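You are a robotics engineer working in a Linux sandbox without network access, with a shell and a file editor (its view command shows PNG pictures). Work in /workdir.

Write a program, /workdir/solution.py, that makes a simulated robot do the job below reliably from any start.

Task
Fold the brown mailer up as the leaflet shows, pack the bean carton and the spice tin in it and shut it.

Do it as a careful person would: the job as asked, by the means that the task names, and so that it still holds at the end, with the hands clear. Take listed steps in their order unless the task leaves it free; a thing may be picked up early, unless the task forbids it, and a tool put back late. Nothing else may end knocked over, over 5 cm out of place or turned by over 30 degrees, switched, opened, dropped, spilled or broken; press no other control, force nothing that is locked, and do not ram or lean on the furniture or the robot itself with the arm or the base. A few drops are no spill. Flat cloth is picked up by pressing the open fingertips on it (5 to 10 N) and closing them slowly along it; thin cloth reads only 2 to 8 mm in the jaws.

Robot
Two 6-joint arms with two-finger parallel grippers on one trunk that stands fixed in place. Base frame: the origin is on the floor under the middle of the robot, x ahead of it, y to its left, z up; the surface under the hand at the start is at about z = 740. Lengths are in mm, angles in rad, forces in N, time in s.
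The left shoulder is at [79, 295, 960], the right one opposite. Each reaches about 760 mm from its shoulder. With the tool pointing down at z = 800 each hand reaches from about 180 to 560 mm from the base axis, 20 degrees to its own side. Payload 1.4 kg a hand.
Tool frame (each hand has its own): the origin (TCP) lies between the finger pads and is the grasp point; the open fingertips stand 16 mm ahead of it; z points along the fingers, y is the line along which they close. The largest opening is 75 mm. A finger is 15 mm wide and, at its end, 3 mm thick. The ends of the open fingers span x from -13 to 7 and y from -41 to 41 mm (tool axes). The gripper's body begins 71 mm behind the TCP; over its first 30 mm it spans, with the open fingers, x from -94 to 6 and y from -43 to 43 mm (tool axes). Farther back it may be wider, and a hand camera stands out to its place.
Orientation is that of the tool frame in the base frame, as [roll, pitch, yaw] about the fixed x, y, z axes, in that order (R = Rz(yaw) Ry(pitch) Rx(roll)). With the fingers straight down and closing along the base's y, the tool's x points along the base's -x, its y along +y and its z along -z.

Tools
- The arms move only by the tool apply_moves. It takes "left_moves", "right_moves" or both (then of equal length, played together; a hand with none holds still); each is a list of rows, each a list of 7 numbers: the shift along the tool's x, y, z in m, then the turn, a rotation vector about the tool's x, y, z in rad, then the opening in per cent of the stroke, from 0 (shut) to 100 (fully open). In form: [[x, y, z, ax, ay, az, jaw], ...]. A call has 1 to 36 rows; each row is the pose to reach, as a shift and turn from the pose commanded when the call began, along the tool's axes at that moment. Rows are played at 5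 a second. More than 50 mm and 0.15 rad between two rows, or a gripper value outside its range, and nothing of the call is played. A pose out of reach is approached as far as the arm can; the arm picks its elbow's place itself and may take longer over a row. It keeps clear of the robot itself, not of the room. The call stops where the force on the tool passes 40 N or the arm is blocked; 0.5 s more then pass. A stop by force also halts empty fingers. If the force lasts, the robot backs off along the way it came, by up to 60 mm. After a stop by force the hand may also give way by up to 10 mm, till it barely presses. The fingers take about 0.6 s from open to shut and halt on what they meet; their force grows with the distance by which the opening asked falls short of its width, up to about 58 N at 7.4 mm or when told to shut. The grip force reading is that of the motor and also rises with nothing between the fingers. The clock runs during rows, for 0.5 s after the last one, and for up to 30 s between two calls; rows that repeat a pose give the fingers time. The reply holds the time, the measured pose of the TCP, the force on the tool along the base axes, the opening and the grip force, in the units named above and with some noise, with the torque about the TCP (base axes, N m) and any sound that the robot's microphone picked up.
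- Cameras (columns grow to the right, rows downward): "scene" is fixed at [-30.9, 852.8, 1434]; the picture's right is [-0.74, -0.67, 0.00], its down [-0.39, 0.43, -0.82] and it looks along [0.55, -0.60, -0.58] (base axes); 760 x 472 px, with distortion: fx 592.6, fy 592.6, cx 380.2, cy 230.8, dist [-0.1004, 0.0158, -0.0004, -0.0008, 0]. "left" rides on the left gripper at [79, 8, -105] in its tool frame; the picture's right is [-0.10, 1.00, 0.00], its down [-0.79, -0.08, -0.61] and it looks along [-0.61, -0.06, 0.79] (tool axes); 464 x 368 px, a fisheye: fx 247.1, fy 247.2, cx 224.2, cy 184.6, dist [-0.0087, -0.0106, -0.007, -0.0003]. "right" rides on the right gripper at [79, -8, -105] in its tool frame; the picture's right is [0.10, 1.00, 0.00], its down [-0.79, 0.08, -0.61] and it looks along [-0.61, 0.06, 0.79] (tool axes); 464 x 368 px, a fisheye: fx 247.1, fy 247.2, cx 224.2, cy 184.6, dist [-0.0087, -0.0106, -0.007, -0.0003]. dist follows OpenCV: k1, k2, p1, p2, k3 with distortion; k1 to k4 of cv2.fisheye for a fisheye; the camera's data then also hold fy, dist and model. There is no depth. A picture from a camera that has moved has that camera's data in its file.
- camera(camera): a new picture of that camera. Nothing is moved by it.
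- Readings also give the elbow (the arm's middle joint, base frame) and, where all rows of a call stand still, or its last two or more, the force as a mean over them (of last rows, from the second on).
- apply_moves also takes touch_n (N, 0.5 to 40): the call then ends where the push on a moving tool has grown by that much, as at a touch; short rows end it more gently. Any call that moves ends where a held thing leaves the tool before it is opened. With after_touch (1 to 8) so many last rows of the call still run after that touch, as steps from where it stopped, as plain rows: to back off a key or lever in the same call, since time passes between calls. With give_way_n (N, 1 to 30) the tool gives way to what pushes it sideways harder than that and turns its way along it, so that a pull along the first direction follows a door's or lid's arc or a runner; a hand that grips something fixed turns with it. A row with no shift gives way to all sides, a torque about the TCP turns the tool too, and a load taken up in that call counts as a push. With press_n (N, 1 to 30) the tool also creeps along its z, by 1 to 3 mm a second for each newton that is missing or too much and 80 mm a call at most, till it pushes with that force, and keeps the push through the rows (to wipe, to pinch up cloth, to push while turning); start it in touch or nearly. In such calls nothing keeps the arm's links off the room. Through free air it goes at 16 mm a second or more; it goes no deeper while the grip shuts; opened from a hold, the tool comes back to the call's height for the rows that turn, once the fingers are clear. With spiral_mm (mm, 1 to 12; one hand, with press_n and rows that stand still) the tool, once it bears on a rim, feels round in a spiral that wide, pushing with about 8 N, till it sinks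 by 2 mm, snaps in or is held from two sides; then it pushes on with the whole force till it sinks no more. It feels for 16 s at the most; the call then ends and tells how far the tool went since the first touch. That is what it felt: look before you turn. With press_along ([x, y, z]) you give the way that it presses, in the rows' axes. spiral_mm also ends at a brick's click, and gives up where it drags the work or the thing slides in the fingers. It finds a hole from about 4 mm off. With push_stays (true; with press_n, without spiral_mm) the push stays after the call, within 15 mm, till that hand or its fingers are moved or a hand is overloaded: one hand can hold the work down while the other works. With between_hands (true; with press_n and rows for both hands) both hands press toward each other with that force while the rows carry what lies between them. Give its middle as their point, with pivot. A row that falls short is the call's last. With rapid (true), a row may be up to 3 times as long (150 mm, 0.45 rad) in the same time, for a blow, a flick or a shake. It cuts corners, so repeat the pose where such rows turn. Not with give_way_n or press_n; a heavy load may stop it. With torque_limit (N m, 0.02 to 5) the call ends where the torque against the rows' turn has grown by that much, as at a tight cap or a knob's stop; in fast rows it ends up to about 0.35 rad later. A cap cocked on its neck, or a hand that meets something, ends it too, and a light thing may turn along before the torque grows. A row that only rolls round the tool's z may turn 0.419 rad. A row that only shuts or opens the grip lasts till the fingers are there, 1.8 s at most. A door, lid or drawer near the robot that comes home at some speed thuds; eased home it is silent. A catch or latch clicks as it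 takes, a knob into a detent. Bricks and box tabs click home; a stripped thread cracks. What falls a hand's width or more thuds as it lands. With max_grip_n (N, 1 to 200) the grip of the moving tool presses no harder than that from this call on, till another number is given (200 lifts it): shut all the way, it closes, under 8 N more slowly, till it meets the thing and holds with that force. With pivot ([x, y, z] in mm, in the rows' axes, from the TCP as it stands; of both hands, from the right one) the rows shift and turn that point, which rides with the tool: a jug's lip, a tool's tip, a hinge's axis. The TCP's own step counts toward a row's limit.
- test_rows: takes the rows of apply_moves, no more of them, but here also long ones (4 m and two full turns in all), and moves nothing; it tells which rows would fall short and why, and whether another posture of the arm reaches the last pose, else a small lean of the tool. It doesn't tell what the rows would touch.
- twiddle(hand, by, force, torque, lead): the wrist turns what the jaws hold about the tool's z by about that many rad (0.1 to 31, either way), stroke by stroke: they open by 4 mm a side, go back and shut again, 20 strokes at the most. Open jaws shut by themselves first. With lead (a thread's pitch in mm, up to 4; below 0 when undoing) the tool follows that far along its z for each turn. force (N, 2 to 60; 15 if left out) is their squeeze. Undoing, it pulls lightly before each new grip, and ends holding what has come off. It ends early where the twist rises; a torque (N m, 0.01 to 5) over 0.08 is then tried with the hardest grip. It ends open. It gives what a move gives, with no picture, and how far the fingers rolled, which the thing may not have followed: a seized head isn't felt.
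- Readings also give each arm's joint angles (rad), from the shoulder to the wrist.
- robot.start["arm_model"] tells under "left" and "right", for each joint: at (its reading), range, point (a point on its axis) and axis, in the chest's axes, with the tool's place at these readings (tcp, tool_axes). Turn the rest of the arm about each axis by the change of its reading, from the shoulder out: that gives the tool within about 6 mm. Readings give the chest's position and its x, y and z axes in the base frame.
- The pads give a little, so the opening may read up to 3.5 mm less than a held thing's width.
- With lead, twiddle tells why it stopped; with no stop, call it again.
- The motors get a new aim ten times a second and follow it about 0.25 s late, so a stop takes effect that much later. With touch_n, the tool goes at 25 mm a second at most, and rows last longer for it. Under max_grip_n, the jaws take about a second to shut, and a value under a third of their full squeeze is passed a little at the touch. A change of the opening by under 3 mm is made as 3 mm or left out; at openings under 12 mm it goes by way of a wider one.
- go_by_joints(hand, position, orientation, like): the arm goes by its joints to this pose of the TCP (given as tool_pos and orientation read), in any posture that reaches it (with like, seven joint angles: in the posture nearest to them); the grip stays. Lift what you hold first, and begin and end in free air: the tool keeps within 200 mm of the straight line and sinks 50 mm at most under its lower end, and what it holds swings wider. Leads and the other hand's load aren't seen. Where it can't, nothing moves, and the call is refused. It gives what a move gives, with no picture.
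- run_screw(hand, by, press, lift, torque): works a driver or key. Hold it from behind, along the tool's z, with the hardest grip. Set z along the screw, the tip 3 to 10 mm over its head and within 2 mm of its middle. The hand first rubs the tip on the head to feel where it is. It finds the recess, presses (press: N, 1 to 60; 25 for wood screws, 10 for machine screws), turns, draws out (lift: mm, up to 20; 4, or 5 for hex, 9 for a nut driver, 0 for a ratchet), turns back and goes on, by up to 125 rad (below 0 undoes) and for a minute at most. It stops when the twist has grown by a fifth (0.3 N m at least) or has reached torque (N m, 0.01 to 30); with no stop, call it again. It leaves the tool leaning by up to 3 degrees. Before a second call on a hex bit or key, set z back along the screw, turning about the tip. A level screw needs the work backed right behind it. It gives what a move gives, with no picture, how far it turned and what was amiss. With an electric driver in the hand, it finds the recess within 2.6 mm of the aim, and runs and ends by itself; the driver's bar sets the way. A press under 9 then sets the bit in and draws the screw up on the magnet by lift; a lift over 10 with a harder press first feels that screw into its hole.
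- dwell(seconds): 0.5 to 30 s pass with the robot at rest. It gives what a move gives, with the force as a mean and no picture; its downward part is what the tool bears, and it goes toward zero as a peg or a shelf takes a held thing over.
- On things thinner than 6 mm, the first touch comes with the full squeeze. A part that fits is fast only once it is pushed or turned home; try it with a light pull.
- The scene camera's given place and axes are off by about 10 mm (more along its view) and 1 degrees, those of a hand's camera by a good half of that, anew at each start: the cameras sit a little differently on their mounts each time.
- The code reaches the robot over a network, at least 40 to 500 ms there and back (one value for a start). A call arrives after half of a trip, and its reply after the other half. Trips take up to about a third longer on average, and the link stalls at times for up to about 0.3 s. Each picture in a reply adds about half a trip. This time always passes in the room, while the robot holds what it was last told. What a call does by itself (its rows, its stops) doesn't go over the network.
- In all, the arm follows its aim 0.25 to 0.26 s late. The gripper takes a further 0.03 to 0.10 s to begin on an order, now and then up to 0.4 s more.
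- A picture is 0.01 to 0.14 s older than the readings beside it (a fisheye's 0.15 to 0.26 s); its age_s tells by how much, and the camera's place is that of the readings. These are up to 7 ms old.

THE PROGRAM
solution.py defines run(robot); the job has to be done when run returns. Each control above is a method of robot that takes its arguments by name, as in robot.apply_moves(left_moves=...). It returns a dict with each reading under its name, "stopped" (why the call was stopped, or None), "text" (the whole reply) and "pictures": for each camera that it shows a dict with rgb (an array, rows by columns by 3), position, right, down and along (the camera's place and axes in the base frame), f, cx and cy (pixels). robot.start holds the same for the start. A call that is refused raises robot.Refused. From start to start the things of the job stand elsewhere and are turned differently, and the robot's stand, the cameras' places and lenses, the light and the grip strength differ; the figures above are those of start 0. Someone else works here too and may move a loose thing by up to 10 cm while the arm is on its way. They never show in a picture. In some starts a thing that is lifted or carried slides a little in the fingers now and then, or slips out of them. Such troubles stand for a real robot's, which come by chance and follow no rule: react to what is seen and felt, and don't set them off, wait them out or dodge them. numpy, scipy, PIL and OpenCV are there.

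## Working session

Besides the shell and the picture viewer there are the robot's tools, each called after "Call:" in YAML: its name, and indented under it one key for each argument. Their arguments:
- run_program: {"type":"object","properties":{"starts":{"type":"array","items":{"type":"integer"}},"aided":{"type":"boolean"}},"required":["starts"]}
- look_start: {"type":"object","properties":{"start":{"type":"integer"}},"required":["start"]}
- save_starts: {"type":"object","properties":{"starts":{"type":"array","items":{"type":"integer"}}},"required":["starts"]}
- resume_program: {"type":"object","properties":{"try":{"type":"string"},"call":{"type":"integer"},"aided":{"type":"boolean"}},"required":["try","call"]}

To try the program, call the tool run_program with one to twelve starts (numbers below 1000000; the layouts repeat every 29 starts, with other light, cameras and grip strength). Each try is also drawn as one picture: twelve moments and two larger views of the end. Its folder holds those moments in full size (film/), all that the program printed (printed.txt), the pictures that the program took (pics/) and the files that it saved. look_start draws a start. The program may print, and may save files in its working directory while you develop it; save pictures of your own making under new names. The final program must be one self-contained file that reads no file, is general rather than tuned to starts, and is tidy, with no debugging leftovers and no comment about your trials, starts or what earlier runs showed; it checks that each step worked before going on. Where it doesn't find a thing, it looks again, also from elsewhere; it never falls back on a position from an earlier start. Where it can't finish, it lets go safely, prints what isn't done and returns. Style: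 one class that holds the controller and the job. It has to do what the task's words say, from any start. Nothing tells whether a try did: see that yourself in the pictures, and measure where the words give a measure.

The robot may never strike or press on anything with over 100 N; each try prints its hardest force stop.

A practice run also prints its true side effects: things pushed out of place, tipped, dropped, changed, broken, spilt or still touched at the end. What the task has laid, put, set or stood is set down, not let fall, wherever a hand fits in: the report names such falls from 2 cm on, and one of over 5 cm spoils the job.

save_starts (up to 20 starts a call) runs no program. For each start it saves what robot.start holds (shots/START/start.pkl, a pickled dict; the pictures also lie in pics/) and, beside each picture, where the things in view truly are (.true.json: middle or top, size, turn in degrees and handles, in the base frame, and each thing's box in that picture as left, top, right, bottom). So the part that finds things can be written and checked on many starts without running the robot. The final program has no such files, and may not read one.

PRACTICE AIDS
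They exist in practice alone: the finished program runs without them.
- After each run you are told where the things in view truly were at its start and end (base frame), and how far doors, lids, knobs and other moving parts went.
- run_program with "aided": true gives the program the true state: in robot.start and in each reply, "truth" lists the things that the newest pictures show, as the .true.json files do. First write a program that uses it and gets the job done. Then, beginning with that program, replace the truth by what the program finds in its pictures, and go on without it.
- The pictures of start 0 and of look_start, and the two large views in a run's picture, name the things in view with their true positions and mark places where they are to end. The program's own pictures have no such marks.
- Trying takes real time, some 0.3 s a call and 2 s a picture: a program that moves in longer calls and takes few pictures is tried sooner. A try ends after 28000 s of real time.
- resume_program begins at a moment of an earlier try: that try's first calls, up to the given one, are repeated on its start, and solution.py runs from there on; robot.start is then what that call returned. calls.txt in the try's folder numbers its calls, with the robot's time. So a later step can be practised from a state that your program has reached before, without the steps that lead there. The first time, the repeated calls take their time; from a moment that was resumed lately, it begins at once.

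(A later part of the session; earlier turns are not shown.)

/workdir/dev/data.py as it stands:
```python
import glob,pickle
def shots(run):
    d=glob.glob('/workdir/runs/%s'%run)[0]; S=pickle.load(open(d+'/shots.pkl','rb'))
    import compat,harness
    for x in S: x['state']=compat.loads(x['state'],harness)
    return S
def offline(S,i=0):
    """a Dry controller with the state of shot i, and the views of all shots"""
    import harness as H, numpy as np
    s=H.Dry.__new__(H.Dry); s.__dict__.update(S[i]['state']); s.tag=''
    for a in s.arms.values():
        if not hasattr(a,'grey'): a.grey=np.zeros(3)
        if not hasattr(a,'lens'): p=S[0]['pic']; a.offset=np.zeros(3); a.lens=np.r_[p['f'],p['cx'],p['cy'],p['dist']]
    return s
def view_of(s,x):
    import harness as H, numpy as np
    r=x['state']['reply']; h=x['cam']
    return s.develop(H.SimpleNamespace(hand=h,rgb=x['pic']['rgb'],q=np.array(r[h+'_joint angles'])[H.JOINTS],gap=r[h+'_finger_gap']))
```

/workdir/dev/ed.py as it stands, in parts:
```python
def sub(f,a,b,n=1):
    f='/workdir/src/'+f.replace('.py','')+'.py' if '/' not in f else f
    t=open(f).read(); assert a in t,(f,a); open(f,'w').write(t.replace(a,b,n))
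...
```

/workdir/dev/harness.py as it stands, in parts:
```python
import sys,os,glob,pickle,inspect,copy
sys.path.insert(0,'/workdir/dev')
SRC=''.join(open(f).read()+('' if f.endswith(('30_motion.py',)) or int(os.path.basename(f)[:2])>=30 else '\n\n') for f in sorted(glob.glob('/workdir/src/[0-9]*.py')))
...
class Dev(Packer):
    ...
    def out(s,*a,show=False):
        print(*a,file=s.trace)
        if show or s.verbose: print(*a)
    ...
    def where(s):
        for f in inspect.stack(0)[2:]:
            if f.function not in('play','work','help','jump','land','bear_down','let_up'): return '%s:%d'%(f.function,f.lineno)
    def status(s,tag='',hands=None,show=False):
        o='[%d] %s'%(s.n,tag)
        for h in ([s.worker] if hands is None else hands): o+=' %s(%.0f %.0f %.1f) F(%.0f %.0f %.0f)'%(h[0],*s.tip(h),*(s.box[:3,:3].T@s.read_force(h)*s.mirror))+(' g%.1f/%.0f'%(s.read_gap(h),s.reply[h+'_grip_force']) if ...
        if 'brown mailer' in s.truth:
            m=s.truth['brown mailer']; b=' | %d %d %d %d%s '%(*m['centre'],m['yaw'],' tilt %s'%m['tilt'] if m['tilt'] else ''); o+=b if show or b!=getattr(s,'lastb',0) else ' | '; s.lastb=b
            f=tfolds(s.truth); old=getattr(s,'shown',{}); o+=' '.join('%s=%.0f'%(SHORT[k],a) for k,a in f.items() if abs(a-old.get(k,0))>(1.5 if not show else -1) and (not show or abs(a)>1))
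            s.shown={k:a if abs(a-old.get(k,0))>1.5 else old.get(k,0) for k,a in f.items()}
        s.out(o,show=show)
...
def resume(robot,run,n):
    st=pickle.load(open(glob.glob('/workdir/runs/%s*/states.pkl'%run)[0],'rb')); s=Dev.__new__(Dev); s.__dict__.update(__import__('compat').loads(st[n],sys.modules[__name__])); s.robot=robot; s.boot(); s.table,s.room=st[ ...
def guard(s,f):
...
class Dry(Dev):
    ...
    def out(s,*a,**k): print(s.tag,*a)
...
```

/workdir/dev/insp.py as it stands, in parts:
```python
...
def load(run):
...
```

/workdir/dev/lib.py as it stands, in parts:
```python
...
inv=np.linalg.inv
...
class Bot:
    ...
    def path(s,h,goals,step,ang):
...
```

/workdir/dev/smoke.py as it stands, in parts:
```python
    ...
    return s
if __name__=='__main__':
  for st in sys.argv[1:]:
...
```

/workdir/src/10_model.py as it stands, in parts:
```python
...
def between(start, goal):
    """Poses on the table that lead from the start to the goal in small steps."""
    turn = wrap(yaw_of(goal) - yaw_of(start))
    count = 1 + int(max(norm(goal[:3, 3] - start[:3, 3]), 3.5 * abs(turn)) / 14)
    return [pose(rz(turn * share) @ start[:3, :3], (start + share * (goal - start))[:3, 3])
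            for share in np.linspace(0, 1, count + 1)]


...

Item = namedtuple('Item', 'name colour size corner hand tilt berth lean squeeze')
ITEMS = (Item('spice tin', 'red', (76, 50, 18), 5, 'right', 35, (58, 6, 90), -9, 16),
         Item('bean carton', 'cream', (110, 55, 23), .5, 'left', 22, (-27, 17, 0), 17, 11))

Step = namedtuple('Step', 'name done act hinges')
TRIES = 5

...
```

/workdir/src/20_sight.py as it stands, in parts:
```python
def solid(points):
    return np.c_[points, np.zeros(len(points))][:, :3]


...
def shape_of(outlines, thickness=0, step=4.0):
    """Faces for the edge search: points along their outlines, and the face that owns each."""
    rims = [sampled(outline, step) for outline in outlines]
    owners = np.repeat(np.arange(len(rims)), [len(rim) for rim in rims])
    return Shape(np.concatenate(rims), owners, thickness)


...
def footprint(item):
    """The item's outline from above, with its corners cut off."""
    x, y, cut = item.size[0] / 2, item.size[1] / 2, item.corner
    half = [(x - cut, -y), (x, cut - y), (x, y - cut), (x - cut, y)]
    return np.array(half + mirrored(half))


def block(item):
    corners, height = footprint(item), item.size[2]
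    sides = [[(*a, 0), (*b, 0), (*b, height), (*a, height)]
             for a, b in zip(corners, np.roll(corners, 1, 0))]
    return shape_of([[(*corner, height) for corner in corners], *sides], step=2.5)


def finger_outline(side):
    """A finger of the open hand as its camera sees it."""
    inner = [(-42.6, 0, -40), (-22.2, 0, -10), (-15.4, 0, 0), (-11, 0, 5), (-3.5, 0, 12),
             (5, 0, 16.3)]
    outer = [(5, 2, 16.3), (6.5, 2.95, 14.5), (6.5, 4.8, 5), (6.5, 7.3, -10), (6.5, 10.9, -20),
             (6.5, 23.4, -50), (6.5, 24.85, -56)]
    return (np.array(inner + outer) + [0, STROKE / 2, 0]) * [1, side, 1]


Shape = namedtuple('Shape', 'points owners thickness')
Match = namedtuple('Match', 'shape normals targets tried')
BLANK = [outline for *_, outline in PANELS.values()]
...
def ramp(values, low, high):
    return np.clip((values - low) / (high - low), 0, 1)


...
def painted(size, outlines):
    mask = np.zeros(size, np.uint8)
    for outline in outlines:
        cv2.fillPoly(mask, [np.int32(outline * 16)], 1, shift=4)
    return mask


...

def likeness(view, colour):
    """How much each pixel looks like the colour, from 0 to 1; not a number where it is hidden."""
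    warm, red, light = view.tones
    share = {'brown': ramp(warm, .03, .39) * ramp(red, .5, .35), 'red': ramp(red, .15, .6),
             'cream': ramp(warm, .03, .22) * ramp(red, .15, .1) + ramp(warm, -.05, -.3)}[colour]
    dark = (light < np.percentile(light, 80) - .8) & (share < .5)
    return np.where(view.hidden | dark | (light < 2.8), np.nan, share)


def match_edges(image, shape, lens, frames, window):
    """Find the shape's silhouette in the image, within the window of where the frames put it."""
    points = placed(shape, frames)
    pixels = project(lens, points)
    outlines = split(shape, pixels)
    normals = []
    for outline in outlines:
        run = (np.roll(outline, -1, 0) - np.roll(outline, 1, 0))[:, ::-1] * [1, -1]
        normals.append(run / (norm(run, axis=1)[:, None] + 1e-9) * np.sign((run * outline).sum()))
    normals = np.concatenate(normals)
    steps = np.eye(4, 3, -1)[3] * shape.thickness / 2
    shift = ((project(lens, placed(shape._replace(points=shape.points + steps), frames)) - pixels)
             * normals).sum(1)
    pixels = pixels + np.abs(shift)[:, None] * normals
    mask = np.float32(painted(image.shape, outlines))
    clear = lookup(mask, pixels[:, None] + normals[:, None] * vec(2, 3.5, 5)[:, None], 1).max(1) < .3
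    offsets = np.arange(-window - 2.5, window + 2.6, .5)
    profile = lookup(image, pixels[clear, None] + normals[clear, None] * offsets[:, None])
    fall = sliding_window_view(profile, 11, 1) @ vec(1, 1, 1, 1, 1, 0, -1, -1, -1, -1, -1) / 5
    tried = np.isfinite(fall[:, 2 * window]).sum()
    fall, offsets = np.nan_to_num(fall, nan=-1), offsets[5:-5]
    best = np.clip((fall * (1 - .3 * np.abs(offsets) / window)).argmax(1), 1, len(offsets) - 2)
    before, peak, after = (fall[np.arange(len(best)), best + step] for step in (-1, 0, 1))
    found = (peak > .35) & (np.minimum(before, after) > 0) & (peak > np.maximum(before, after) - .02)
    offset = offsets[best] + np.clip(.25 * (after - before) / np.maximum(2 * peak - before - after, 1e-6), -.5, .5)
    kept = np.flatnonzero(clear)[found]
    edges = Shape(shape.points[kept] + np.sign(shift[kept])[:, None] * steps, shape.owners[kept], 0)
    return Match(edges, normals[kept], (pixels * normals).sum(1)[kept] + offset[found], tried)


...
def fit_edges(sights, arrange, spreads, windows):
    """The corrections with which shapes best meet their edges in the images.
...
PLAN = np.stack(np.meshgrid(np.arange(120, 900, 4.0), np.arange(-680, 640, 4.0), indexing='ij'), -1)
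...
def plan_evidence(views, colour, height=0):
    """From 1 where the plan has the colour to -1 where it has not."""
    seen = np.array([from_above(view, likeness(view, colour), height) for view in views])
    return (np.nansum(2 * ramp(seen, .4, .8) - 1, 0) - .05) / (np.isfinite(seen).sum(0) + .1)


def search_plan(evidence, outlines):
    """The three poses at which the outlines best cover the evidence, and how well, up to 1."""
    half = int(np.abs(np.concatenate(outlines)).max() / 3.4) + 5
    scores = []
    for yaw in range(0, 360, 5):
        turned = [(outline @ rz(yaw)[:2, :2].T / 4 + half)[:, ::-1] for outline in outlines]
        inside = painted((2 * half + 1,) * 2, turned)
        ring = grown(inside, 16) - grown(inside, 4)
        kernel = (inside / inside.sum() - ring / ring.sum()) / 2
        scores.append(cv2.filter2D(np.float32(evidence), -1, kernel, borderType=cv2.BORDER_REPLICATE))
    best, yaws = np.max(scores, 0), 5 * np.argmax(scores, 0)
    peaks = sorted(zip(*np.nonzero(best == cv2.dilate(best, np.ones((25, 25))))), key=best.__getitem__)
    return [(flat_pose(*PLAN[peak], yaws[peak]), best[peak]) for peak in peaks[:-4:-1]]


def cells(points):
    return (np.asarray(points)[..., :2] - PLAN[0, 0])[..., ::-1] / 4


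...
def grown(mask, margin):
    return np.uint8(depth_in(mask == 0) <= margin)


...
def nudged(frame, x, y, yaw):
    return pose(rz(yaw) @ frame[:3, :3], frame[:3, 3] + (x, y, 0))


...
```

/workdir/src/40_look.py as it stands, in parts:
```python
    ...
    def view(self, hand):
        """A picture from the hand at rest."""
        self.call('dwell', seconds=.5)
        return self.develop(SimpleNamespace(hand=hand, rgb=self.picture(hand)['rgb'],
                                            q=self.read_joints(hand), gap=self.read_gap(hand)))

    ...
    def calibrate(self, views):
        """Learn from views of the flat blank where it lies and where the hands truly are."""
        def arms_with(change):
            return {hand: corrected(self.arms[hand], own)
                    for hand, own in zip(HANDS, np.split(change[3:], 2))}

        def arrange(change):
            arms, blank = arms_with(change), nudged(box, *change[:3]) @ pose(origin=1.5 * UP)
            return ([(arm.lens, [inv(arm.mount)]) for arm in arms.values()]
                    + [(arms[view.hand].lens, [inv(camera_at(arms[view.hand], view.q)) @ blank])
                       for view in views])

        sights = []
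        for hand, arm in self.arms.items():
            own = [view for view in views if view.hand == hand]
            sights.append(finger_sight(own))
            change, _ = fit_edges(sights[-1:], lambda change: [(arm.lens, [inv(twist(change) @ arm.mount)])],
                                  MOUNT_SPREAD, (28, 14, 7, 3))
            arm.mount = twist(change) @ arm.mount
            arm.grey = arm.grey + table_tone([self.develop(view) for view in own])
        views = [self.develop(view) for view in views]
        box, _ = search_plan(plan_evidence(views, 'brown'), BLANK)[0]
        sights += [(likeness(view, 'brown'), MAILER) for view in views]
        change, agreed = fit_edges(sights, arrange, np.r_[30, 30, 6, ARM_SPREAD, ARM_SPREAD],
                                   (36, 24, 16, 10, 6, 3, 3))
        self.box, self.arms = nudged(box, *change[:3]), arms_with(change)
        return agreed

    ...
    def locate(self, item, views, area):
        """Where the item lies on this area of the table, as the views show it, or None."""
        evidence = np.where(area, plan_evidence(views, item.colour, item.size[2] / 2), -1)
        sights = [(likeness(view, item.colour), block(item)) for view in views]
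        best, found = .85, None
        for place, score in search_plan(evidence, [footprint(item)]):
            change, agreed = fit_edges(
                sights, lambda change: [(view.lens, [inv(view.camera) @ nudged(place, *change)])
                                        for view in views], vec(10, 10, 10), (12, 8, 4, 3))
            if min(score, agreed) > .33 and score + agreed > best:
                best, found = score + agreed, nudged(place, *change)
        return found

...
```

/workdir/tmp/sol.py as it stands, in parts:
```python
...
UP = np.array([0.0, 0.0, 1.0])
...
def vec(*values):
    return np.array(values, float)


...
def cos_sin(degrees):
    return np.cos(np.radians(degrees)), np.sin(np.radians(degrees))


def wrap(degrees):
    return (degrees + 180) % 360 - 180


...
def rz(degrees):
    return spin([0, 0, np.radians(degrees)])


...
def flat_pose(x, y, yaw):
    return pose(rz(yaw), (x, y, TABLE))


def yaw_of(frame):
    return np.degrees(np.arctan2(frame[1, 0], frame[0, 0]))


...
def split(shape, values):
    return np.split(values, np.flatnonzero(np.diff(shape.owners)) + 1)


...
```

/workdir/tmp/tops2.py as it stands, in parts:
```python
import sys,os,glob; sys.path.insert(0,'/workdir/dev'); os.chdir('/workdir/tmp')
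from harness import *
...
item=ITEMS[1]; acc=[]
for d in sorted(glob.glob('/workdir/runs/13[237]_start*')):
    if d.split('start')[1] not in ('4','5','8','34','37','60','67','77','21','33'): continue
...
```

```bash
cd /workdir; cp -r src tmp/src_137; cat dev/ed.py; python3 - <<'E'
import sys; sys.path.insert(0,'dev')
from ed import *
sub('src/10_model.py',"""Item = namedtuple('Item', 'name colour size corner hand tilt berth lean squeeze')
""","""Item = namedtuple('Item', 'name colour size corner hand tilt berth lean squeeze')
PRINTS = {'bean carton': (
    ('black', [vec(*middle) + 5.6 * np.transpose(cos_sin(np.arange(0, 360, 30)))
               for middle in ((-2, 13), (10.5, 17.3), (23, 13))]),
    ('blue', [np.array([(-55, -27.3), (-33.5, -27.3), (-33.5, 27.3), (-55, 27.3)])]))}
""")
sub('src/20_sight.py',"""def finger_outline(side):""","""def marks(item):
    \"\"\"The coloured parts by which the item is known: its body, then what is printed on its top.\"\"\"
    top = item.size[2]
    return [Mark(item.colour, [footprint(item)], top / 2, block(item))] + [
        Mark(colour, outlines, top, shape_of([solid(outline) + top * UP for outline in outlines], step=2.5))
        for colour, outlines in PRINTS.get(item.name, ())]


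def finger_outline(side):""")
sub('src/20_sight.py',"""Match = namedtuple(""","""Mark = namedtuple('Mark', 'colour outlines height shape')
Match = namedtuple(""")
between('src/20_sight.py',"def likeness(","def match_edges(",'''def likeness(view, colour):
    """How much each pixel looks like the colour, from 0 to 1; not a number where it is hidden."""
    warm, red, light = view.tones
    unseen = view.hidden | (light < 2.8)
    if colour == 'black':
        darker = cv2.morphologyEx(np.float32(light), cv2.MORPH_BLACKHAT, np.ones((27, 27)))
        return np.where(unseen, np.nan, ramp(darker, .1, .65))
    share = {'brown': ramp(warm, .03, .39) * ramp(red, .5, .35), 'red': ramp(red, .15, .6),
             'cream': ramp(warm, .03, .22) * ramp(red, .15, .1) + ramp(warm, -.05, -.3),
             'blue': ramp(warm, -.05, -.3)}[colour]
    dark = (light < np.percentile(light, 80) - .8) & (share < .5)
    return np.where(unseen | dark, np.nan, share)


''')
between('src/20_sight.py',"def search_plan(","def cells(",'''def plan_scores(evidence, outlines):
    """How well the outlines cover the evidence, up to 1, at each cell and every 5 degrees of turn."""
    half = int(np.abs(np.concatenate(outlines)).max() / 3.4) + 5
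    scores = []
    for yaw in range(0, 360, 5):
        turned = [(outline @ rz(yaw)[:2, :2].T / 4 + half)[:, ::-1] for outline in outlines]
        inside = painted((2 * half + 1,) * 2, turned)
        ring = grown(inside, 16) - grown(inside, 4)
        kernel = (inside / inside.sum() - ring / ring.sum()) / 2
        scores.append(cv2.filter2D(np.float32(evidence), -1, kernel, borderType=cv2.BORDER_REPLICATE))
    return np.array(scores)


def best_poses(scores):
    """The three poses apart from each other that score best, and their scores."""
    best, yaws = scores.max(0), 5 * scores.argmax(0)
    peaks = sorted(zip(*np.nonzero(best == cv2.dilate(best, np.ones((25, 25))))), key=best.__getitem__)
    return [(flat_pose(*PLAN[peak], yaws[peak]), best[peak]) for peak in peaks[:-4:-1]]


def fit_item(item, views, seen_as, spreads, windows):
    """Fit the item's marks; from a view and corrections, seen_as gives its pose in the camera."""
    def arrange(change):
        return [(view.lens, [seen_as(view, change)]) for view in views] * len(parts)

    parts = marks(item)
    return fit_edges([(likeness(view, mark.colour), mark.shape) for mark in parts for view in views],
                     arrange, spreads, windows)


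''')
sub('src/40_look.py',"box, _ = search_plan(plan_evidence(views, 'brown'), BLANK)[0]","box, _ = best_poses(plan_scores(plan_evidence(views, 'brown'), BLANK))[0]")
between('src/40_look.py',"        evidence = np.where(area, plan_evidence(views, item.colour","            if min(score, agreed)",'''        scores = np.mean([plan_scores(np.where(area, plan_evidence(views, mark.colour, mark.height), -1),
                                      mark.outlines) for mark in marks(item)], 0)
        best, found = .85, None
        for place, score in best_poses(scores):
            change, agreed = fit_item(item, views, lambda view, change: inv(view.camera) @ nudged(place, *change),
                                      vec(10, 10, 10), (12, 8, 4, 3))
''')
E
cat > tmp/ink.py <<'E'
import sys,os,glob; sys.path.insert(0,'/workdir/dev'); os.chdir('/workdir/tmp')
from harness import *
import harness as H
from data import *
from multiprocessing import Pool
item=ITEMS[1]
def cands(views,area):
    L=[plan_scores(np.where(area, plan_evidence(views, mark.colour, mark.height), -1),mark.outlines) for mark in marks(item)]; out=[]
    for place,score in best_poses(np.mean(L,0)):
        ch,ag=fit_item(item, views, lambda view, change: inv(view.camera) @ nudged(place, *change), vec(10, 10, 10), (12, 8, 4, 3))
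        out.append((nudged(place,*ch),score,ag,0))
    return sorted(out,key=lambda o:-o[1]-o[2])[:2]
def one(d):
    S=shots(os.path.basename(d)); s=offline(S,20); table,room=pickle.load(open(d+'/states.pkl','rb'))['maps']; area=room>-130; o=d[-3:]
    def rep(tag,views,t):
        P=s.toff@flat_pose(*t['centre'][:2],t['yaw']); o=' '+tag
        for C,sc,ag,bl in cands(views,area):
            e=(inv(P)@C)[:2,3]; o+=' %s %.2f %.2f'%('(%.0f %.0f %.0f)'%(*e,wrap(yaw_of(C)-yaw_of(P))) if norm(e)<30 else 'X',sc,ag)
        return o+' |'
    V=[view_of(s,x) for x in S[:18]]; t=S[17]['truth']['bean carton']
    o+=rep('all',V,t); o+=rep('few',[V[0],V[1],V[8]],t)
    for x in S[18:]:
        st=x['state']; 
        if x['cam']=='left' and 'track' not in x:
            r=st['reply']; t=x['truth']['bean carton']
            if norm(vec(*r['left_tool_pos'])-vec(*t['centre'])-(0,0,65))<45 and r['left_finger_gap']>70: o+=rep('%d'%x['n'],[view_of(s,x)],t)
    return o+'\n'
if __name__=='__main__':
    for o in Pool(2).imap(one,sorted(glob.glob('/workdir/runs/13[237]_start*'))): print(o,end='')
E
time OMP_NUM_THREADS=1 python3 tmp/ink.py | sed 's/0\././g'
```

```text
def sub(f,a,b,n=1):
    f='/workdir/src/'+f.replace('.py','')+'.py' if '/' not in f else f
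    t=open(f).read(); assert a in t,(f,a); open(f,'w').write(t.replace(a,b,n))
def between(f,a,b,new):
    f='/workdir/src/'+f.replace('.py','')+'.py' if '/' not in f else f
    t=open(f).read(); i=t.index(a); j=t.index(b,i) if b else len(t); open(f,'w').write(t[:i]+new+t[j:])
rt1 all (-1 1 1) .54 .69 X .26 .19 | few (-1 2 0) .61 .70 X .29 .29 | 61 (0 1 0) .54 .66 X .27 .14 |
t17 all (2 -1 1) .37 .59 X .25 .10 | few (4 -3 1) .52 .67 X .23 .22 | 82 (4 0 0) .55 .68 X .23 .12 | 669 (7 0 -0) .54 .68 X .22 .32 |
t21 all (1 1 -0) .50 .71 X .35 .28 | few (-0 1 0) .59 .77 X .35 .33 | 82 (2 1 0) .59 .78 X .23 .14 |
rt4 all (2 -2 0) .59 .71 X .26 .15 | few (2 -0 1) .63 .71 X .37 .29 | 679 (1 -2 -0) .59 .80 X .27 .70 | 708 (0 -2 0) .52 .80 X .25 .12 | 737 (0 -2 0) .53 .80 X .24 .76 |
rt5 all (2 4 1) .50 .68 X .27 .23 | few (1 4 1) .60 .66 X .38 .30 | 732 (4 4 0) .58 .78 X .29 .19 | 749 (2 4 1) .54 .66 X .28 .09 | 778 (1 3 -0) .53 .75 X .29 .07 | 807 (2 3 0) .56 .74 X .29 .14 |
rt8 all (2 3 1) .52 .67 X .22 .17 | few (2 2 0) .61 .72 X .28 .17 | 76 (2 4 1) .58 .68 X .26 .16 | 664 (-3 3 0) .53 .88 X .23 .65 | 693 (-3 4 0) .53 .83 X .22 .48 | 722 (-3 3 -0) .54 .84 X .22 .45 |
t30 all (-0 1 0) .43 .54 X .23 .19 | few (-0 2 0) .56 .61 X .27 .15 | 61 (-0 1 0) .60 .58 X .26 .07 | 111 (-2 0 -0) .56 .56 X .34 .24 | 780 (-1 -1 1) .49 .54 X .29 .29 |
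t33 all (0 -2 0) .54 .61 X .22 .16 | few (1 -1 1) .62 .63 X .32 .28 | 670 (-1 -3 0) .55 .78 X .31 .13 |
t34 all (3 4 1) .58 .66 X .19 .23 | few (2 4 1) .67 .70 X .30 .32 | 715 (5 4 0) .60 .72 X .25 .10 | 734 (3 4 -0) .51 .66 X .26 .21 |
t36 all (-1 -1 0) .48 .66 X .22 .10 | few (-2 0 1) .60 .71 X .29 .28 | 83 (-1 -1 0) .56 .72 X .24 .12 | 732 (-3 1 -0) .49 .73 X .25 .32 |
t37 all (2 3 1) .51 .68 X .22 .07 | few (2 2 1) .61 .70 X .25 .48 | 79 (3 5 1) .57 .64 X .26 .25 | 684 (-2 4 -0) .58 .86 X .19 .47 |
t41 all (-1 -0 0) .41 .65 X .23 .03 | few (-1 -0 -0) .57 .75 X .23 .10 | 88 (-2 -1 0) .56 .77 X .26 .11 | 913 (-4 0 0) .54 .74 X .26 .07 |
t42 all (2 -2 -0) .49 .72 X .27 .07 | few (3 -2 -1) .65 .74 X .28 .08 | 87 (2 -3 0) .54 .77 X .25 .20 | 733 (2 2 -0) .49 .71 X .26 .20 |
t43 all (3 1 0) .38 .61 X .27 .20 | few (4 0 1) .59 .69 X .25 .29 | 81 (3 0 -0) .57 .66 X .22 .12 | 688 (6 -2 0) .54 .70 X .22 .18 |
t50 all (1 12 11) .40 .19 X .28 .12 | few (-0 16 17) .42 .15 X .28 .12 |
t51 all (2 0 0) .37 .65 X .28 .16 | few (1 -1 1) .52 .71 X .34 .22 | 82 (3 -4 -0) .55 .71 X .23 .14 | 694 (3 -4 -0) .54 .73 X .26 .16 |
t54 all (-2 0 -0) .48 .65 X .18 .11 | few (-2 -0 0) .52 .62 X .24 .41 | 96 (-1 3 1) .35 .44 X .24 .42 | 660 (-2 2 0) .57 .79 X .24 .12 |
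t56 all (2 -2 1) .47 .57 X .26 .27 | few (2 -2 1) .63 .68 X .27 .21 | 61 (3 -2 0) .56 .78 X .27 .11 | 699 (7 -1 1) .57 .67 X .24 .40 |
t58 all (0 1 -0) .40 .69 X .17 .08 | few (1 1 -0) .47 .80 X .26 .34 | 82 (2 -2 0) .61 .84 X .24 .48 | 779 (3 -2 0) .58 .80 X .24 .52 |
t60 all (-0 2 0) .57 .73 X .24 .36 | few (0 1 0) .69 .73 X .33 .29 | 81 (-0 1 0) .59 .80 X .25 .22 | 740 (2 1 -1) .46 .47 X .28 .51 | 754 (2 1 -1) .46 .49 X .29 .48 |
t61 all (1 -0 1) .25 .52 X .28 .12 | few (1 0 1) .26 .43 X .35 .15 | 83 (2 1 0) .32 .43 X .23 .11 |
t64 all (-1 1 0) .57 .72 X .24 .14 | few (-0 1 0) .67 .81 X .30 .39 | 81 (1 2 0) .57 .78 X .30 .17 | 816 (-4 2 0) .54 .76 X .32 .33 |
t67 all (2 -2 1) .57 .74 X .25 .06 | few (2 -2 0) .64 .71 X .24 .23 | 80 (4 -3 0) .46 .78 X .24 .06 | 763 (4 -5 -0) .21 .75 X .23 .14 |
t68 all (0 0 0) .39 .60 X .27 .03 | few (-0 -1 -0) .48 .63 X .26 .06 | 85 (-0 2 1) .47 .67 X .17 .08 | 753 (-2 1 -0) .58 .80 X .17 .10 |
t69 all (5 -2 1) .36 .65 X .25 .29 | few (6 -2 1) .45 .68 X .26 .08 | 82 (6 -3 1) .44 .58 X .18 .12 | 729 X .41 .77 (7 -3 1) .28 .54 |
t73 all (0 1 -0) .55 .72 X .27 .28 | few (1 0 -0) .59 .90 X .25 .32 | 81 (-1 1 -0) .58 .81 X .20 .09 | 793 (-3 0 0) .53 .81 X .26 .21 |
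t74 all X .24 .37 X .25 .09 | few (2 -3 1) .57 .78 X .26 .12 | 83 (3 -1 -0) .29 .64 X .27 .10 | 734 (6 -1 0) .55 .71 X .25 .31 |
t76 all (0 -0 -0) .41 .67 X .20 .09 | few (-2 1 0) .59 .65 X .26 .14 | 82 (-1 -1 -0) .58 .70 X .24 .58 | 779 (1 -1 1) .51 .86 X .26 .04 |
t77 all (0 -2 -1) .57 .71 X .27 .30 | few (0 -2 -0) .67 .72 X .27 .18 | 82 (-0 -3 -1) .61 .77 X .26 .30 | 691 (-2 -2 -1) .49 .87 X .27 .25 |
t78 all (-3 -1 1) .42 .70 X .28 .05 | few (-2 -1 1) .59 .79 X .24 .12 | 82 (-2 0 1) .59 .75 X .23 .29 | 712 (0 3 0) .51 .75 X .19 .08 |
real	1m43.895s
user	3m12.955s
sys	0m7.838s
```

```bash
cd /workdir; python3 - <<'E'
import cv2,numpy as np,glob
fs=['137_start69/pics/729_left.png','137_start74/pics/083_left.png','137_start67/pics/763_left.png','133_start50/pics/005_left.png','137_start74/pics/005_left.png','133_start54/pics/096_left.png','137_start60/pics/740_left.png','137_start61/pics/083_left.png']
ims=[cv2.imread('runs/'+f)[::-1,::-1] for f in fs]
cv2.imwrite('tmp/m.png',np.vstack([np.hstack(ims[:4]),np.hstack(ims[4:])]))
E
```

```text
[ WARN:0@0.018] global loadsave.cpp:275 findDecoder imread_('runs/137_start74/pics/083_left.png'): can't open/read file: check file path/integrity
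Traceback (most recent call last):
  File "<stdin>", line 3, in <module>
TypeError: 'NoneType' object is not subscriptable
```

View /workdir/tmp/m.png

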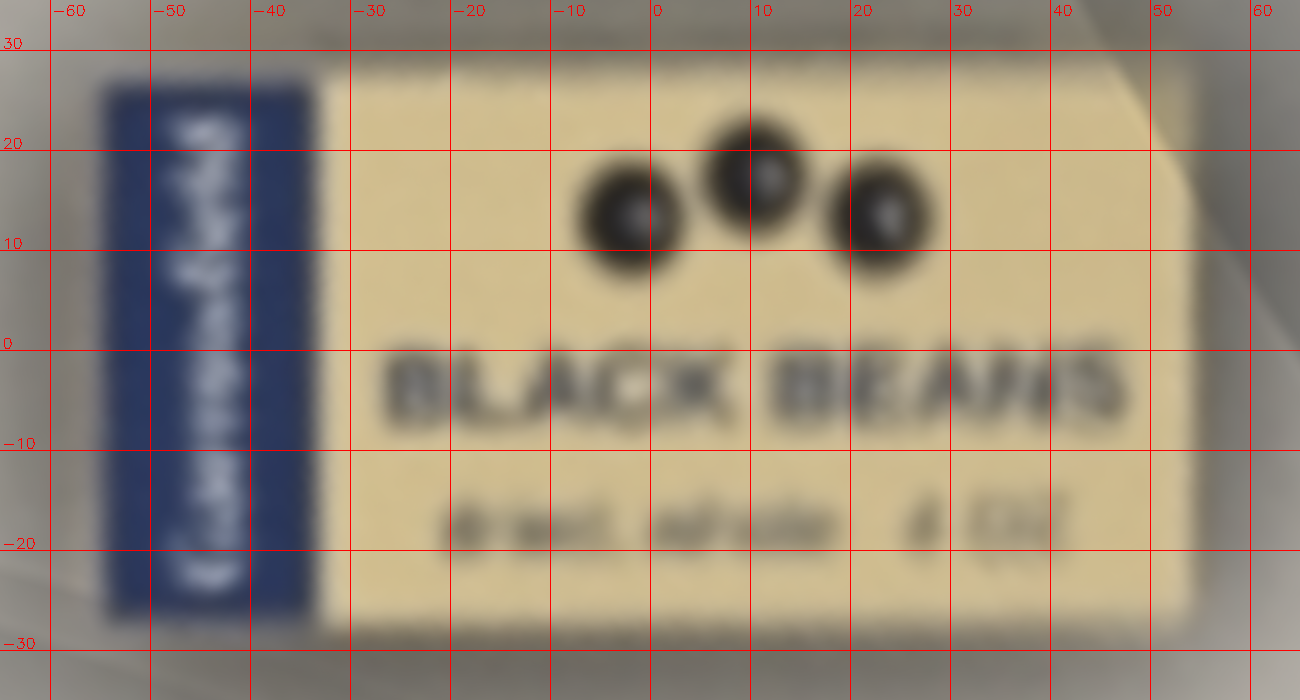

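```bash
cd /workdir; cat > tmp/hard.py <<'E'
import sys,os,glob; sys.path.insert(0,'/workdir/dev'); os.chdir('/workdir/tmp')
from harness import *
from data import *
ims=[]
for r,n in (('137_start69',729),('137_start74',83),('137_start67',763),('133_start50',0),('137_start74',0),('133_start54',96),('137_start60',740),('137_start61',83)):
    S=shots(r); x=[y for y in S if y['n']==n][0] if n else S[0]; ims.append(x['pic']['rgb'][::-1,::-1,::-1])
cv2.imwrite('/workdir/tmp/m.png',np.vstack([np.hstack(ims[:4]),np.hstack(ims[4:])]))
E
python3 tmp/hard.py
```

```text
(no output)
```

View /workdir/tmp/m.png

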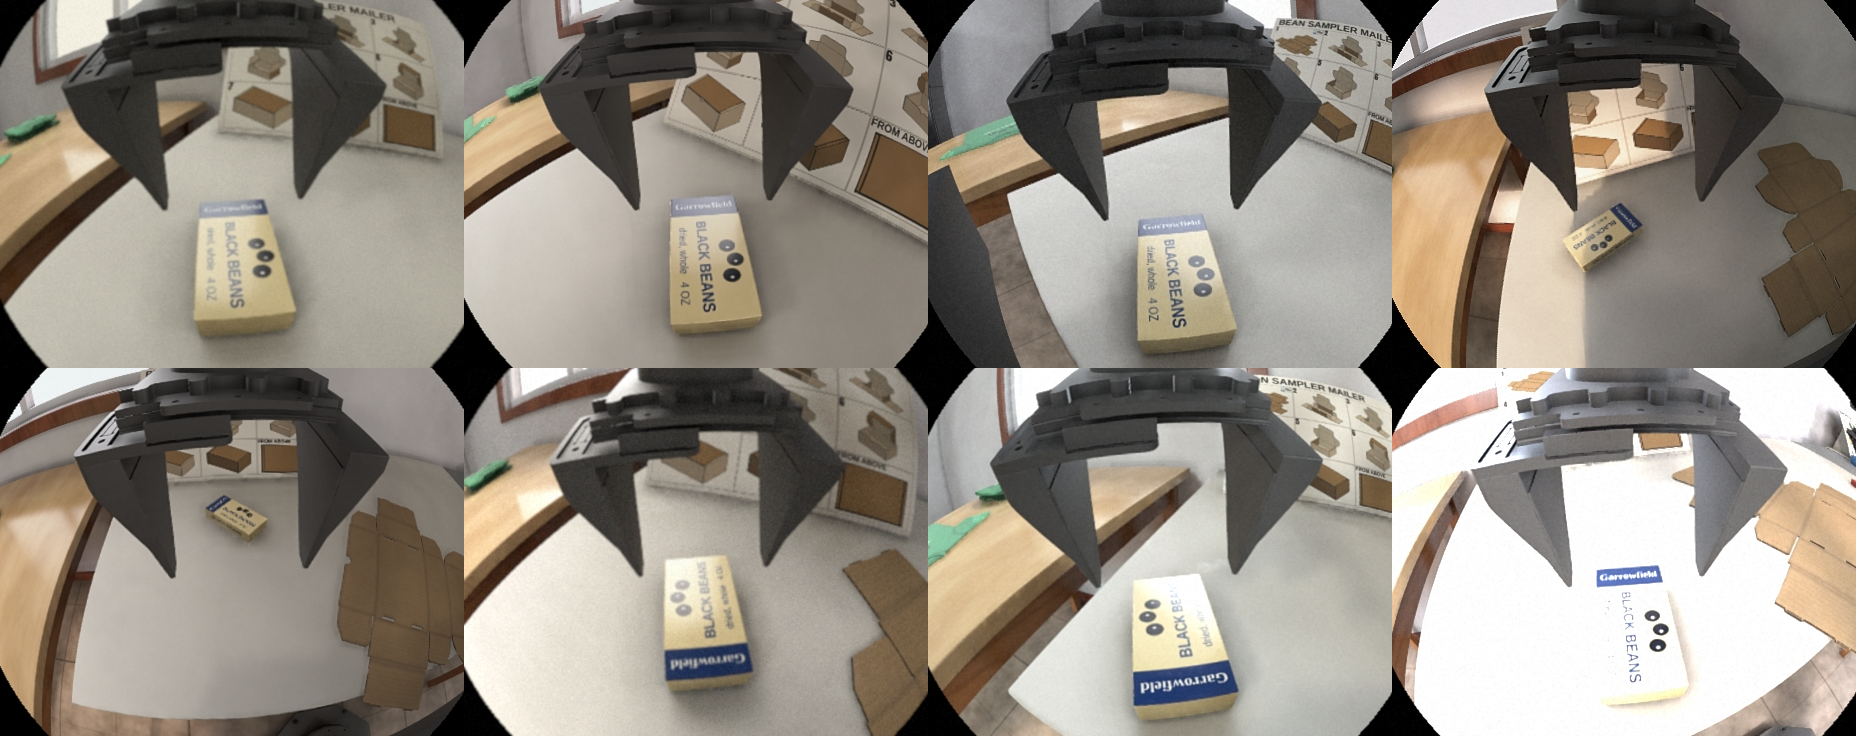

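```bash
cd /workdir; python3 - <<'E'
import sys; sys.path.insert(0,'dev')
from ed import *
between('src/20_sight.py',"def marks(item):","def finger_outline",'''def guises(item):
    """The sets of marks by which the item is known: what is printed on its top, and its body."""
    top = item.size[2]
    printed = [Mark(colour, outlines, top, shape_of([solid(outline) + top * UP for outline in outlines], step=2.5))
               for colour, outlines in PRINTS.get(item.name, ())]
    return [printed] * bool(printed) + [[Mark(item.colour, [footprint(item)], top / 2, block(item))]]


''')
between('src/20_sight.py',"def fit_item(","def cells(",'''def fit_marks(marks, views, seen_as, spreads, windows):
    """Fit an item by its marks; from a view and corrections, seen_as gives its pose in the camera."""
    def arrange(change):
        return [(view.lens, [seen_as(view, change)]) for view in views] * len(marks)

    return fit_edges([(likeness(view, mark.colour), mark.shape) for mark in marks for view in views],
                     arrange, spreads, windows)


''')
s=open('tmp/ink.py').read()
s=s.replace("for mark in marks(item)]","for mark in guises(item)[0]]").replace("fit_item(item,","fit_marks(guises(item)[0],")
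open('tmp/ink.py','w').write(s)
E
time OMP_NUM_THREADS=1 python3 tmp/ink.py | sed 's/0\././g'
```

```text
rt1 all (-1 0 0) .45 .73 X .37 .21 | few (-1 1 -0) .51 .80 X .35 .35 | 61 (1 0 -0) .47 .68 X .37 .19 |
t17 all (1 -2 1) .29 .55 X .37 .08 | few (3 -2 -0) .44 .59 X .35 .45 | 82 (4 0 1) .51 .75 X .26 .27 | 669 (8 0 -0) .49 .68 X .37 .31 |
t21 all (1 1 0) .50 .69 X .31 .36 | few (-0 1 -0) .57 .83 X .36 .48 | 82 (2 1 0) .56 .78 X .34 .32 |
rt4 all (1 -2 -0) .54 .71 X .33 .32 | few (2 -1 0) .55 .86 X .39 .37 | 679 (1 -2 -0) .57 .83 X .36 .87 | 708 (1 -2 1) .48 .84 X .38 .27 | 737 (0 -2 1) .48 .84 X .35 .28 |
rt5 all (3 4 1) .48 .80 X .35 .32 | few (1 4 1) .53 .84 X .35 .43 | 732 (4 4 1) .52 .86 X .35 .62 | 749 (3 4 0) .47 .74 X .41 .34 | 778 (2 3 -0) .46 .74 X .39 .40 | 807 (3 3 -0) .54 .75 X .38 .39 |
rt8 all (2 3 1) .48 .74 X .29 .29 | few (1 2 1) .51 .80 X .38 .35 | 76 (3 4 1) .54 .72 X .40 .35 | 664 (-3 3 0) .47 .94 X .32 .60 | 693 (-2 4 -0) .47 .80 X .32 .68 | 722 (-3 3 -0) .48 .87 X .33 .70 |
t30 all (-1 0 0) .35 .48 X .37 .23 | few (-1 1 0) .46 .63 X .40 .18 | 61 (1 1 -0) .54 .57 X .37 .24 | 111 (-2 -0 0) .48 .62 X .34 .13 | 780 (0 -1 1) .42 .48 X .47 .23 |
t33 all (-0 -2 -0) .48 .65 X .29 .11 | few (1 -1 0) .55 .86 X .40 .16 | 670 (-1 -3 0) .53 .81 X .35 .32 |
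t34 all (4 4 1) .58 .86 X .37 .32 | few (2 4 1) .61 .90 X .37 .37 | 715 (5 5 1) .53 .89 X .37 .19 | 734 (3 4 -0) .46 .72 X .41 .33 |
t36 all (-2 -1 0) .41 .57 X .29 .27 | few (-2 -0 0) .52 .77 X .34 .37 | 83 (-2 -1 0) .50 .65 X .32 .33 | 732 (-3 1 -1) .42 .73 X .36 .40 |
t37 all (2 3 1) .45 .75 X .29 .28 | few (1 2 1) .52 .86 X .37 .33 | 79 (3 5 1) .50 .76 X .39 .33 | 684 (-2 4 -0) .54 .94 X .33 .60 |
t41 all (-1 -0 -0) .33 .53 X .29 .16 | few (-0 -0 0) .50 .66 X .32 .16 | 88 (-2 -1 1) .48 .81 X .38 .25 | 913 (-5 1 -0) .48 .70 X .38 .19 |
t42 all (3 -2 -0) .46 .75 X .37 .16 | few (3 -3 -1) .58 .80 X .38 .33 | 87 (2 -2 0) .49 .77 X .36 .64 | 733 (1 2 -0) .43 .64 X .36 .28 |
t43 all (2 1 0) .28 .40 X .29 .20 | few (4 1 0) .51 .67 X .36 .22 | 81 (4 0 -1) .50 .71 X .34 .29 | 688 (8 -3 0) .48 .64 X .32 .30 |
t50 all X .33 .32 (0 14 12) .41 .19 | few X .35 .41 (-3 15 13) .46 .15 |
t51 all (-2 19 12) .32 .20 X .35 .17 | few (-0 14 16) .45 .22 X .37 .14 | 82 (3 -4 -1) .46 .73 X .31 .37 | 694 (5 -5 0) .48 .69 X .34 .23 |
t54 all (-2 1 -0) .45 .67 X .30 .38 | few (-2 1 -0) .48 .79 X .34 .33 | 96 X .32 .62 (-2 3 0) .31 .46 | 660 (-2 2 -0) .56 .86 X .35 .38 |
t56 all (2 -2 1) .42 .58 X .37 .25 | few (1 -2 0) .53 .69 X .34 .44 | 61 (3 -2 0) .48 .70 X .37 .22 | 699 (8 -2 1) .54 .65 X .27 .43 |
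t58 all (1 1 0) .36 .66 X .26 .15 | few (1 1 0) .44 .77 X .35 .30 | 82 (2 -2 0) .58 .74 X .33 .65 | 779 (2 -2 0) .55 .78 X .32 .68 |
t60 all (-1 2 0) .56 .88 X .37 .46 | few (0 1 0) .62 .87 X .38 .47 | 81 (-1 1 0) .55 .83 X .36 .71 | 740 (1 1 -0) .50 .64 X .36 .55 | 754 (2 1 -0) .53 .71 X .38 .55 |
t61 all (1 -1 0) .26 .53 X .30 .14 | few X .35 .55 X .36 .30 | 83 (2 1 0) .45 .69 X .33 .41 |
t64 all (-0 1 0) .53 .75 X .34 .17 | few (-0 2 0) .59 .85 X .37 .43 | 81 (2 2 0) .51 .74 X .38 .46 | 816 (-4 2 -0) .51 .83 X .33 .57 |
t67 all (2 -2 1) .50 .81 X .34 .46 | few (2 -2 0) .56 .84 X .37 .42 | 80 (5 -3 0) .40 .76 X .35 .19 | 763 X .32 .31 X .34 .20 |
t68 all (0 0 0) .36 .54 X .37 .16 | few (-0 -0 0) .43 .68 X .38 .24 | 85 (-1 2 0) .41 .85 X .32 .83 | 753 (-3 1 0) .55 .88 X .35 .80 |
t69 all X .32 .34 (2 13 16) .32 .19 | few (5 -2 0) .35 .62 X .37 .33 | 82 (7 -4 0) .38 .48 X .28 .45 | 729 X .36 .29 X .32 .25 |
t73 all (0 1 -0) .49 .83 X .35 .34 | few (0 0 -0) .49 .93 X .34 .28 | 81 (-1 0 -0) .52 .76 X .33 .84 | 793 (-3 0 0) .52 .85 X .32 .30 |
t74 all X .39 .17 X .28 .18 | few (1 -3 -0) .52 .76 X .35 .44 | 83 X .39 .19 X .25 .18 | 734 (8 -2 1) .54 .67 X .38 .28 |
t76 all (1 -0 -0) .34 .53 X .33 .08 | few (-1 0 -0) .53 .82 X .36 .34 | 82 (-2 -1 0) .52 .75 X .33 .62 | 779 (1 -1 1) .46 .82 X .33 .23 |
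t77 all (0 -1 -0) .55 .83 X .35 .37 | few (0 -1 -0) .61 .89 X .38 .46 | 82 (-0 -3 -1) .60 .82 X .38 .77 | 691 (-1 -2 -1) .43 .82 X .29 .33 |
t78 all (-3 -1 0) .39 .61 X .37 .15 | few (-2 -1 1) .54 .77 X .35 .37 | 82 (-2 0 1) .55 .78 X .36 .84 | 712 (-0 3 0) .47 .74 X .36 .63 |
real	1m5.800s
user	2m3.278s
sys	0m5.746s
```

```bash
cd /workdir; sed -i 's/best_poses(np.mean(L,0))/best_poses(np.average(L,0,[.15,.85]))/' tmp/ink.py; time OMP_NUM_THREADS=1 python3 tmp/ink.py | sed 's/0\././g' > tmp/o1.txt; python3 - <<'E'
import re
T=[];F=[]
for l in open('/workdir/tmp/o1.txt'):
    for part in l[3:].split('|')[:-1]:
        c=re.findall(r'(X|\([^)]*\)) (-?[\d.]+) (-?[\d.]+)',part); tag=l[:3]+' '+part.split()[0]
        for i,(e,s,a) in enumerate(c):
            (F if e=='X' else T).append((float(s),float(a),tag,e,i))
        if c[0][0]=='X': print('miss',tag,c)
print(sorted(T)[:14]); print(sorted(T,key=lambda t:t[1])[:8]); print(sorted(F)[-8:])
print([t for t in T if max(abs(float(v)) for v in t[3][1:-1].split())>7 or abs(float(t[3][1:-1].split()[2]))>1])
E
```

```text
miss t41 913 [('X', '.56', '.79'), ('(-5 1 -0)', '.60', '.70')]
miss t54 96 [('X', '.53', '.62'), ('(-2 3 0)', '.53', '.46')]
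miss t67 763 [('X', '.17', '.45'), ('X', '.16', '.10')]
miss t73 81 [('X', '.52', '.84'), ('(-1 0 -0)', '.58', '.76')]
miss t78 82 [('X', '.58', '.84'), ('(-2 0 1)', '.63', '.78')]
[(0.15, 0.61, 't74 83', '(4 -2 1)', 0), (0.16, 0.49, 't69 729', '(10 -4 1)', 0), (0.18, 0.39, 't74 all', '(2 -3 1)', 0), (0.31, 0.54, 't69 all', '(5 -3 1)', 0), (0.33, 0.76, 't67 80', '(5 -3 0)', 0), (0.34, 0.57, 't69 82', '(7 -4 -0)', 0), (0.35, 0.39, 't43 all', '(2 1 0)', 0), (0.35, 0.55, 't17 all', '(1 -2 1)', 0), (0.37, 0.59, 't50 all', '(0 1 -1)', 0), (0.37, 0.6, 't51 all', '(1 0 0)', 0), (0.38, 0.54, 't61 all', '(1 -1 0)', 0), (0.39, 0.49, 't30 all', '(-1 0 0)', 0), (0.39, 0.62, 't61 few', '(1 -0 0)', 0), (0.39, 0.62, 't69 few', '(5 -2 0)', 0)]
[(0.35, 0.39, 't43 all', '(2 1 0)', 0), (0.18, 0.39, 't74 all', '(2 -3 1)', 0), (0.53, 0.46, 't54 96', '(-2 3 0)', 1), (0.51, 0.48, 't30 780', '(0 -1 1)', 0), (0.39, 0.49, 't30 all', '(-1 0 0)', 0), (0.16, 0.49, 't69 729', '(10 -4 1)', 0), (0.42, 0.53, 't41 all', '(-1 -0 -0)', 0), (0.42, 0.53, 't76 all', '(1 -0 -0)', 0)]
[(0.62, 0.48, 't21 few', 'X', 1), (0.62, 0.77, 't77 82', 'X', 1), (0.63, 0.3, 'rt5 few', 'X', 1), (0.63, 0.33, 't37 few', 'X', 1), (0.63, 0.42, 't67 few', 'X', 1), (0.64, 0.46, 't60 all', 'X', 1), (0.65, 0.36, 't60 few', 'X', 1), (0.65, 0.46, 't77 few', 'X', 1)]
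[(0.57, 0.68, 't17 669', '(8 0 -0)', 0), (0.52, 0.64, 't43 688', '(8 -3 0)', 0), (0.56, 0.61, 't56 699', '(8 -2 1)', 0), (0.16, 0.49, 't69 729', '(10 -4 1)', 0), (0.61, 0.67, 't74 734', '(8 -1 0)', 0)]
real	1m6.278s
user	1m58.914s
sys	0m10.044s
```

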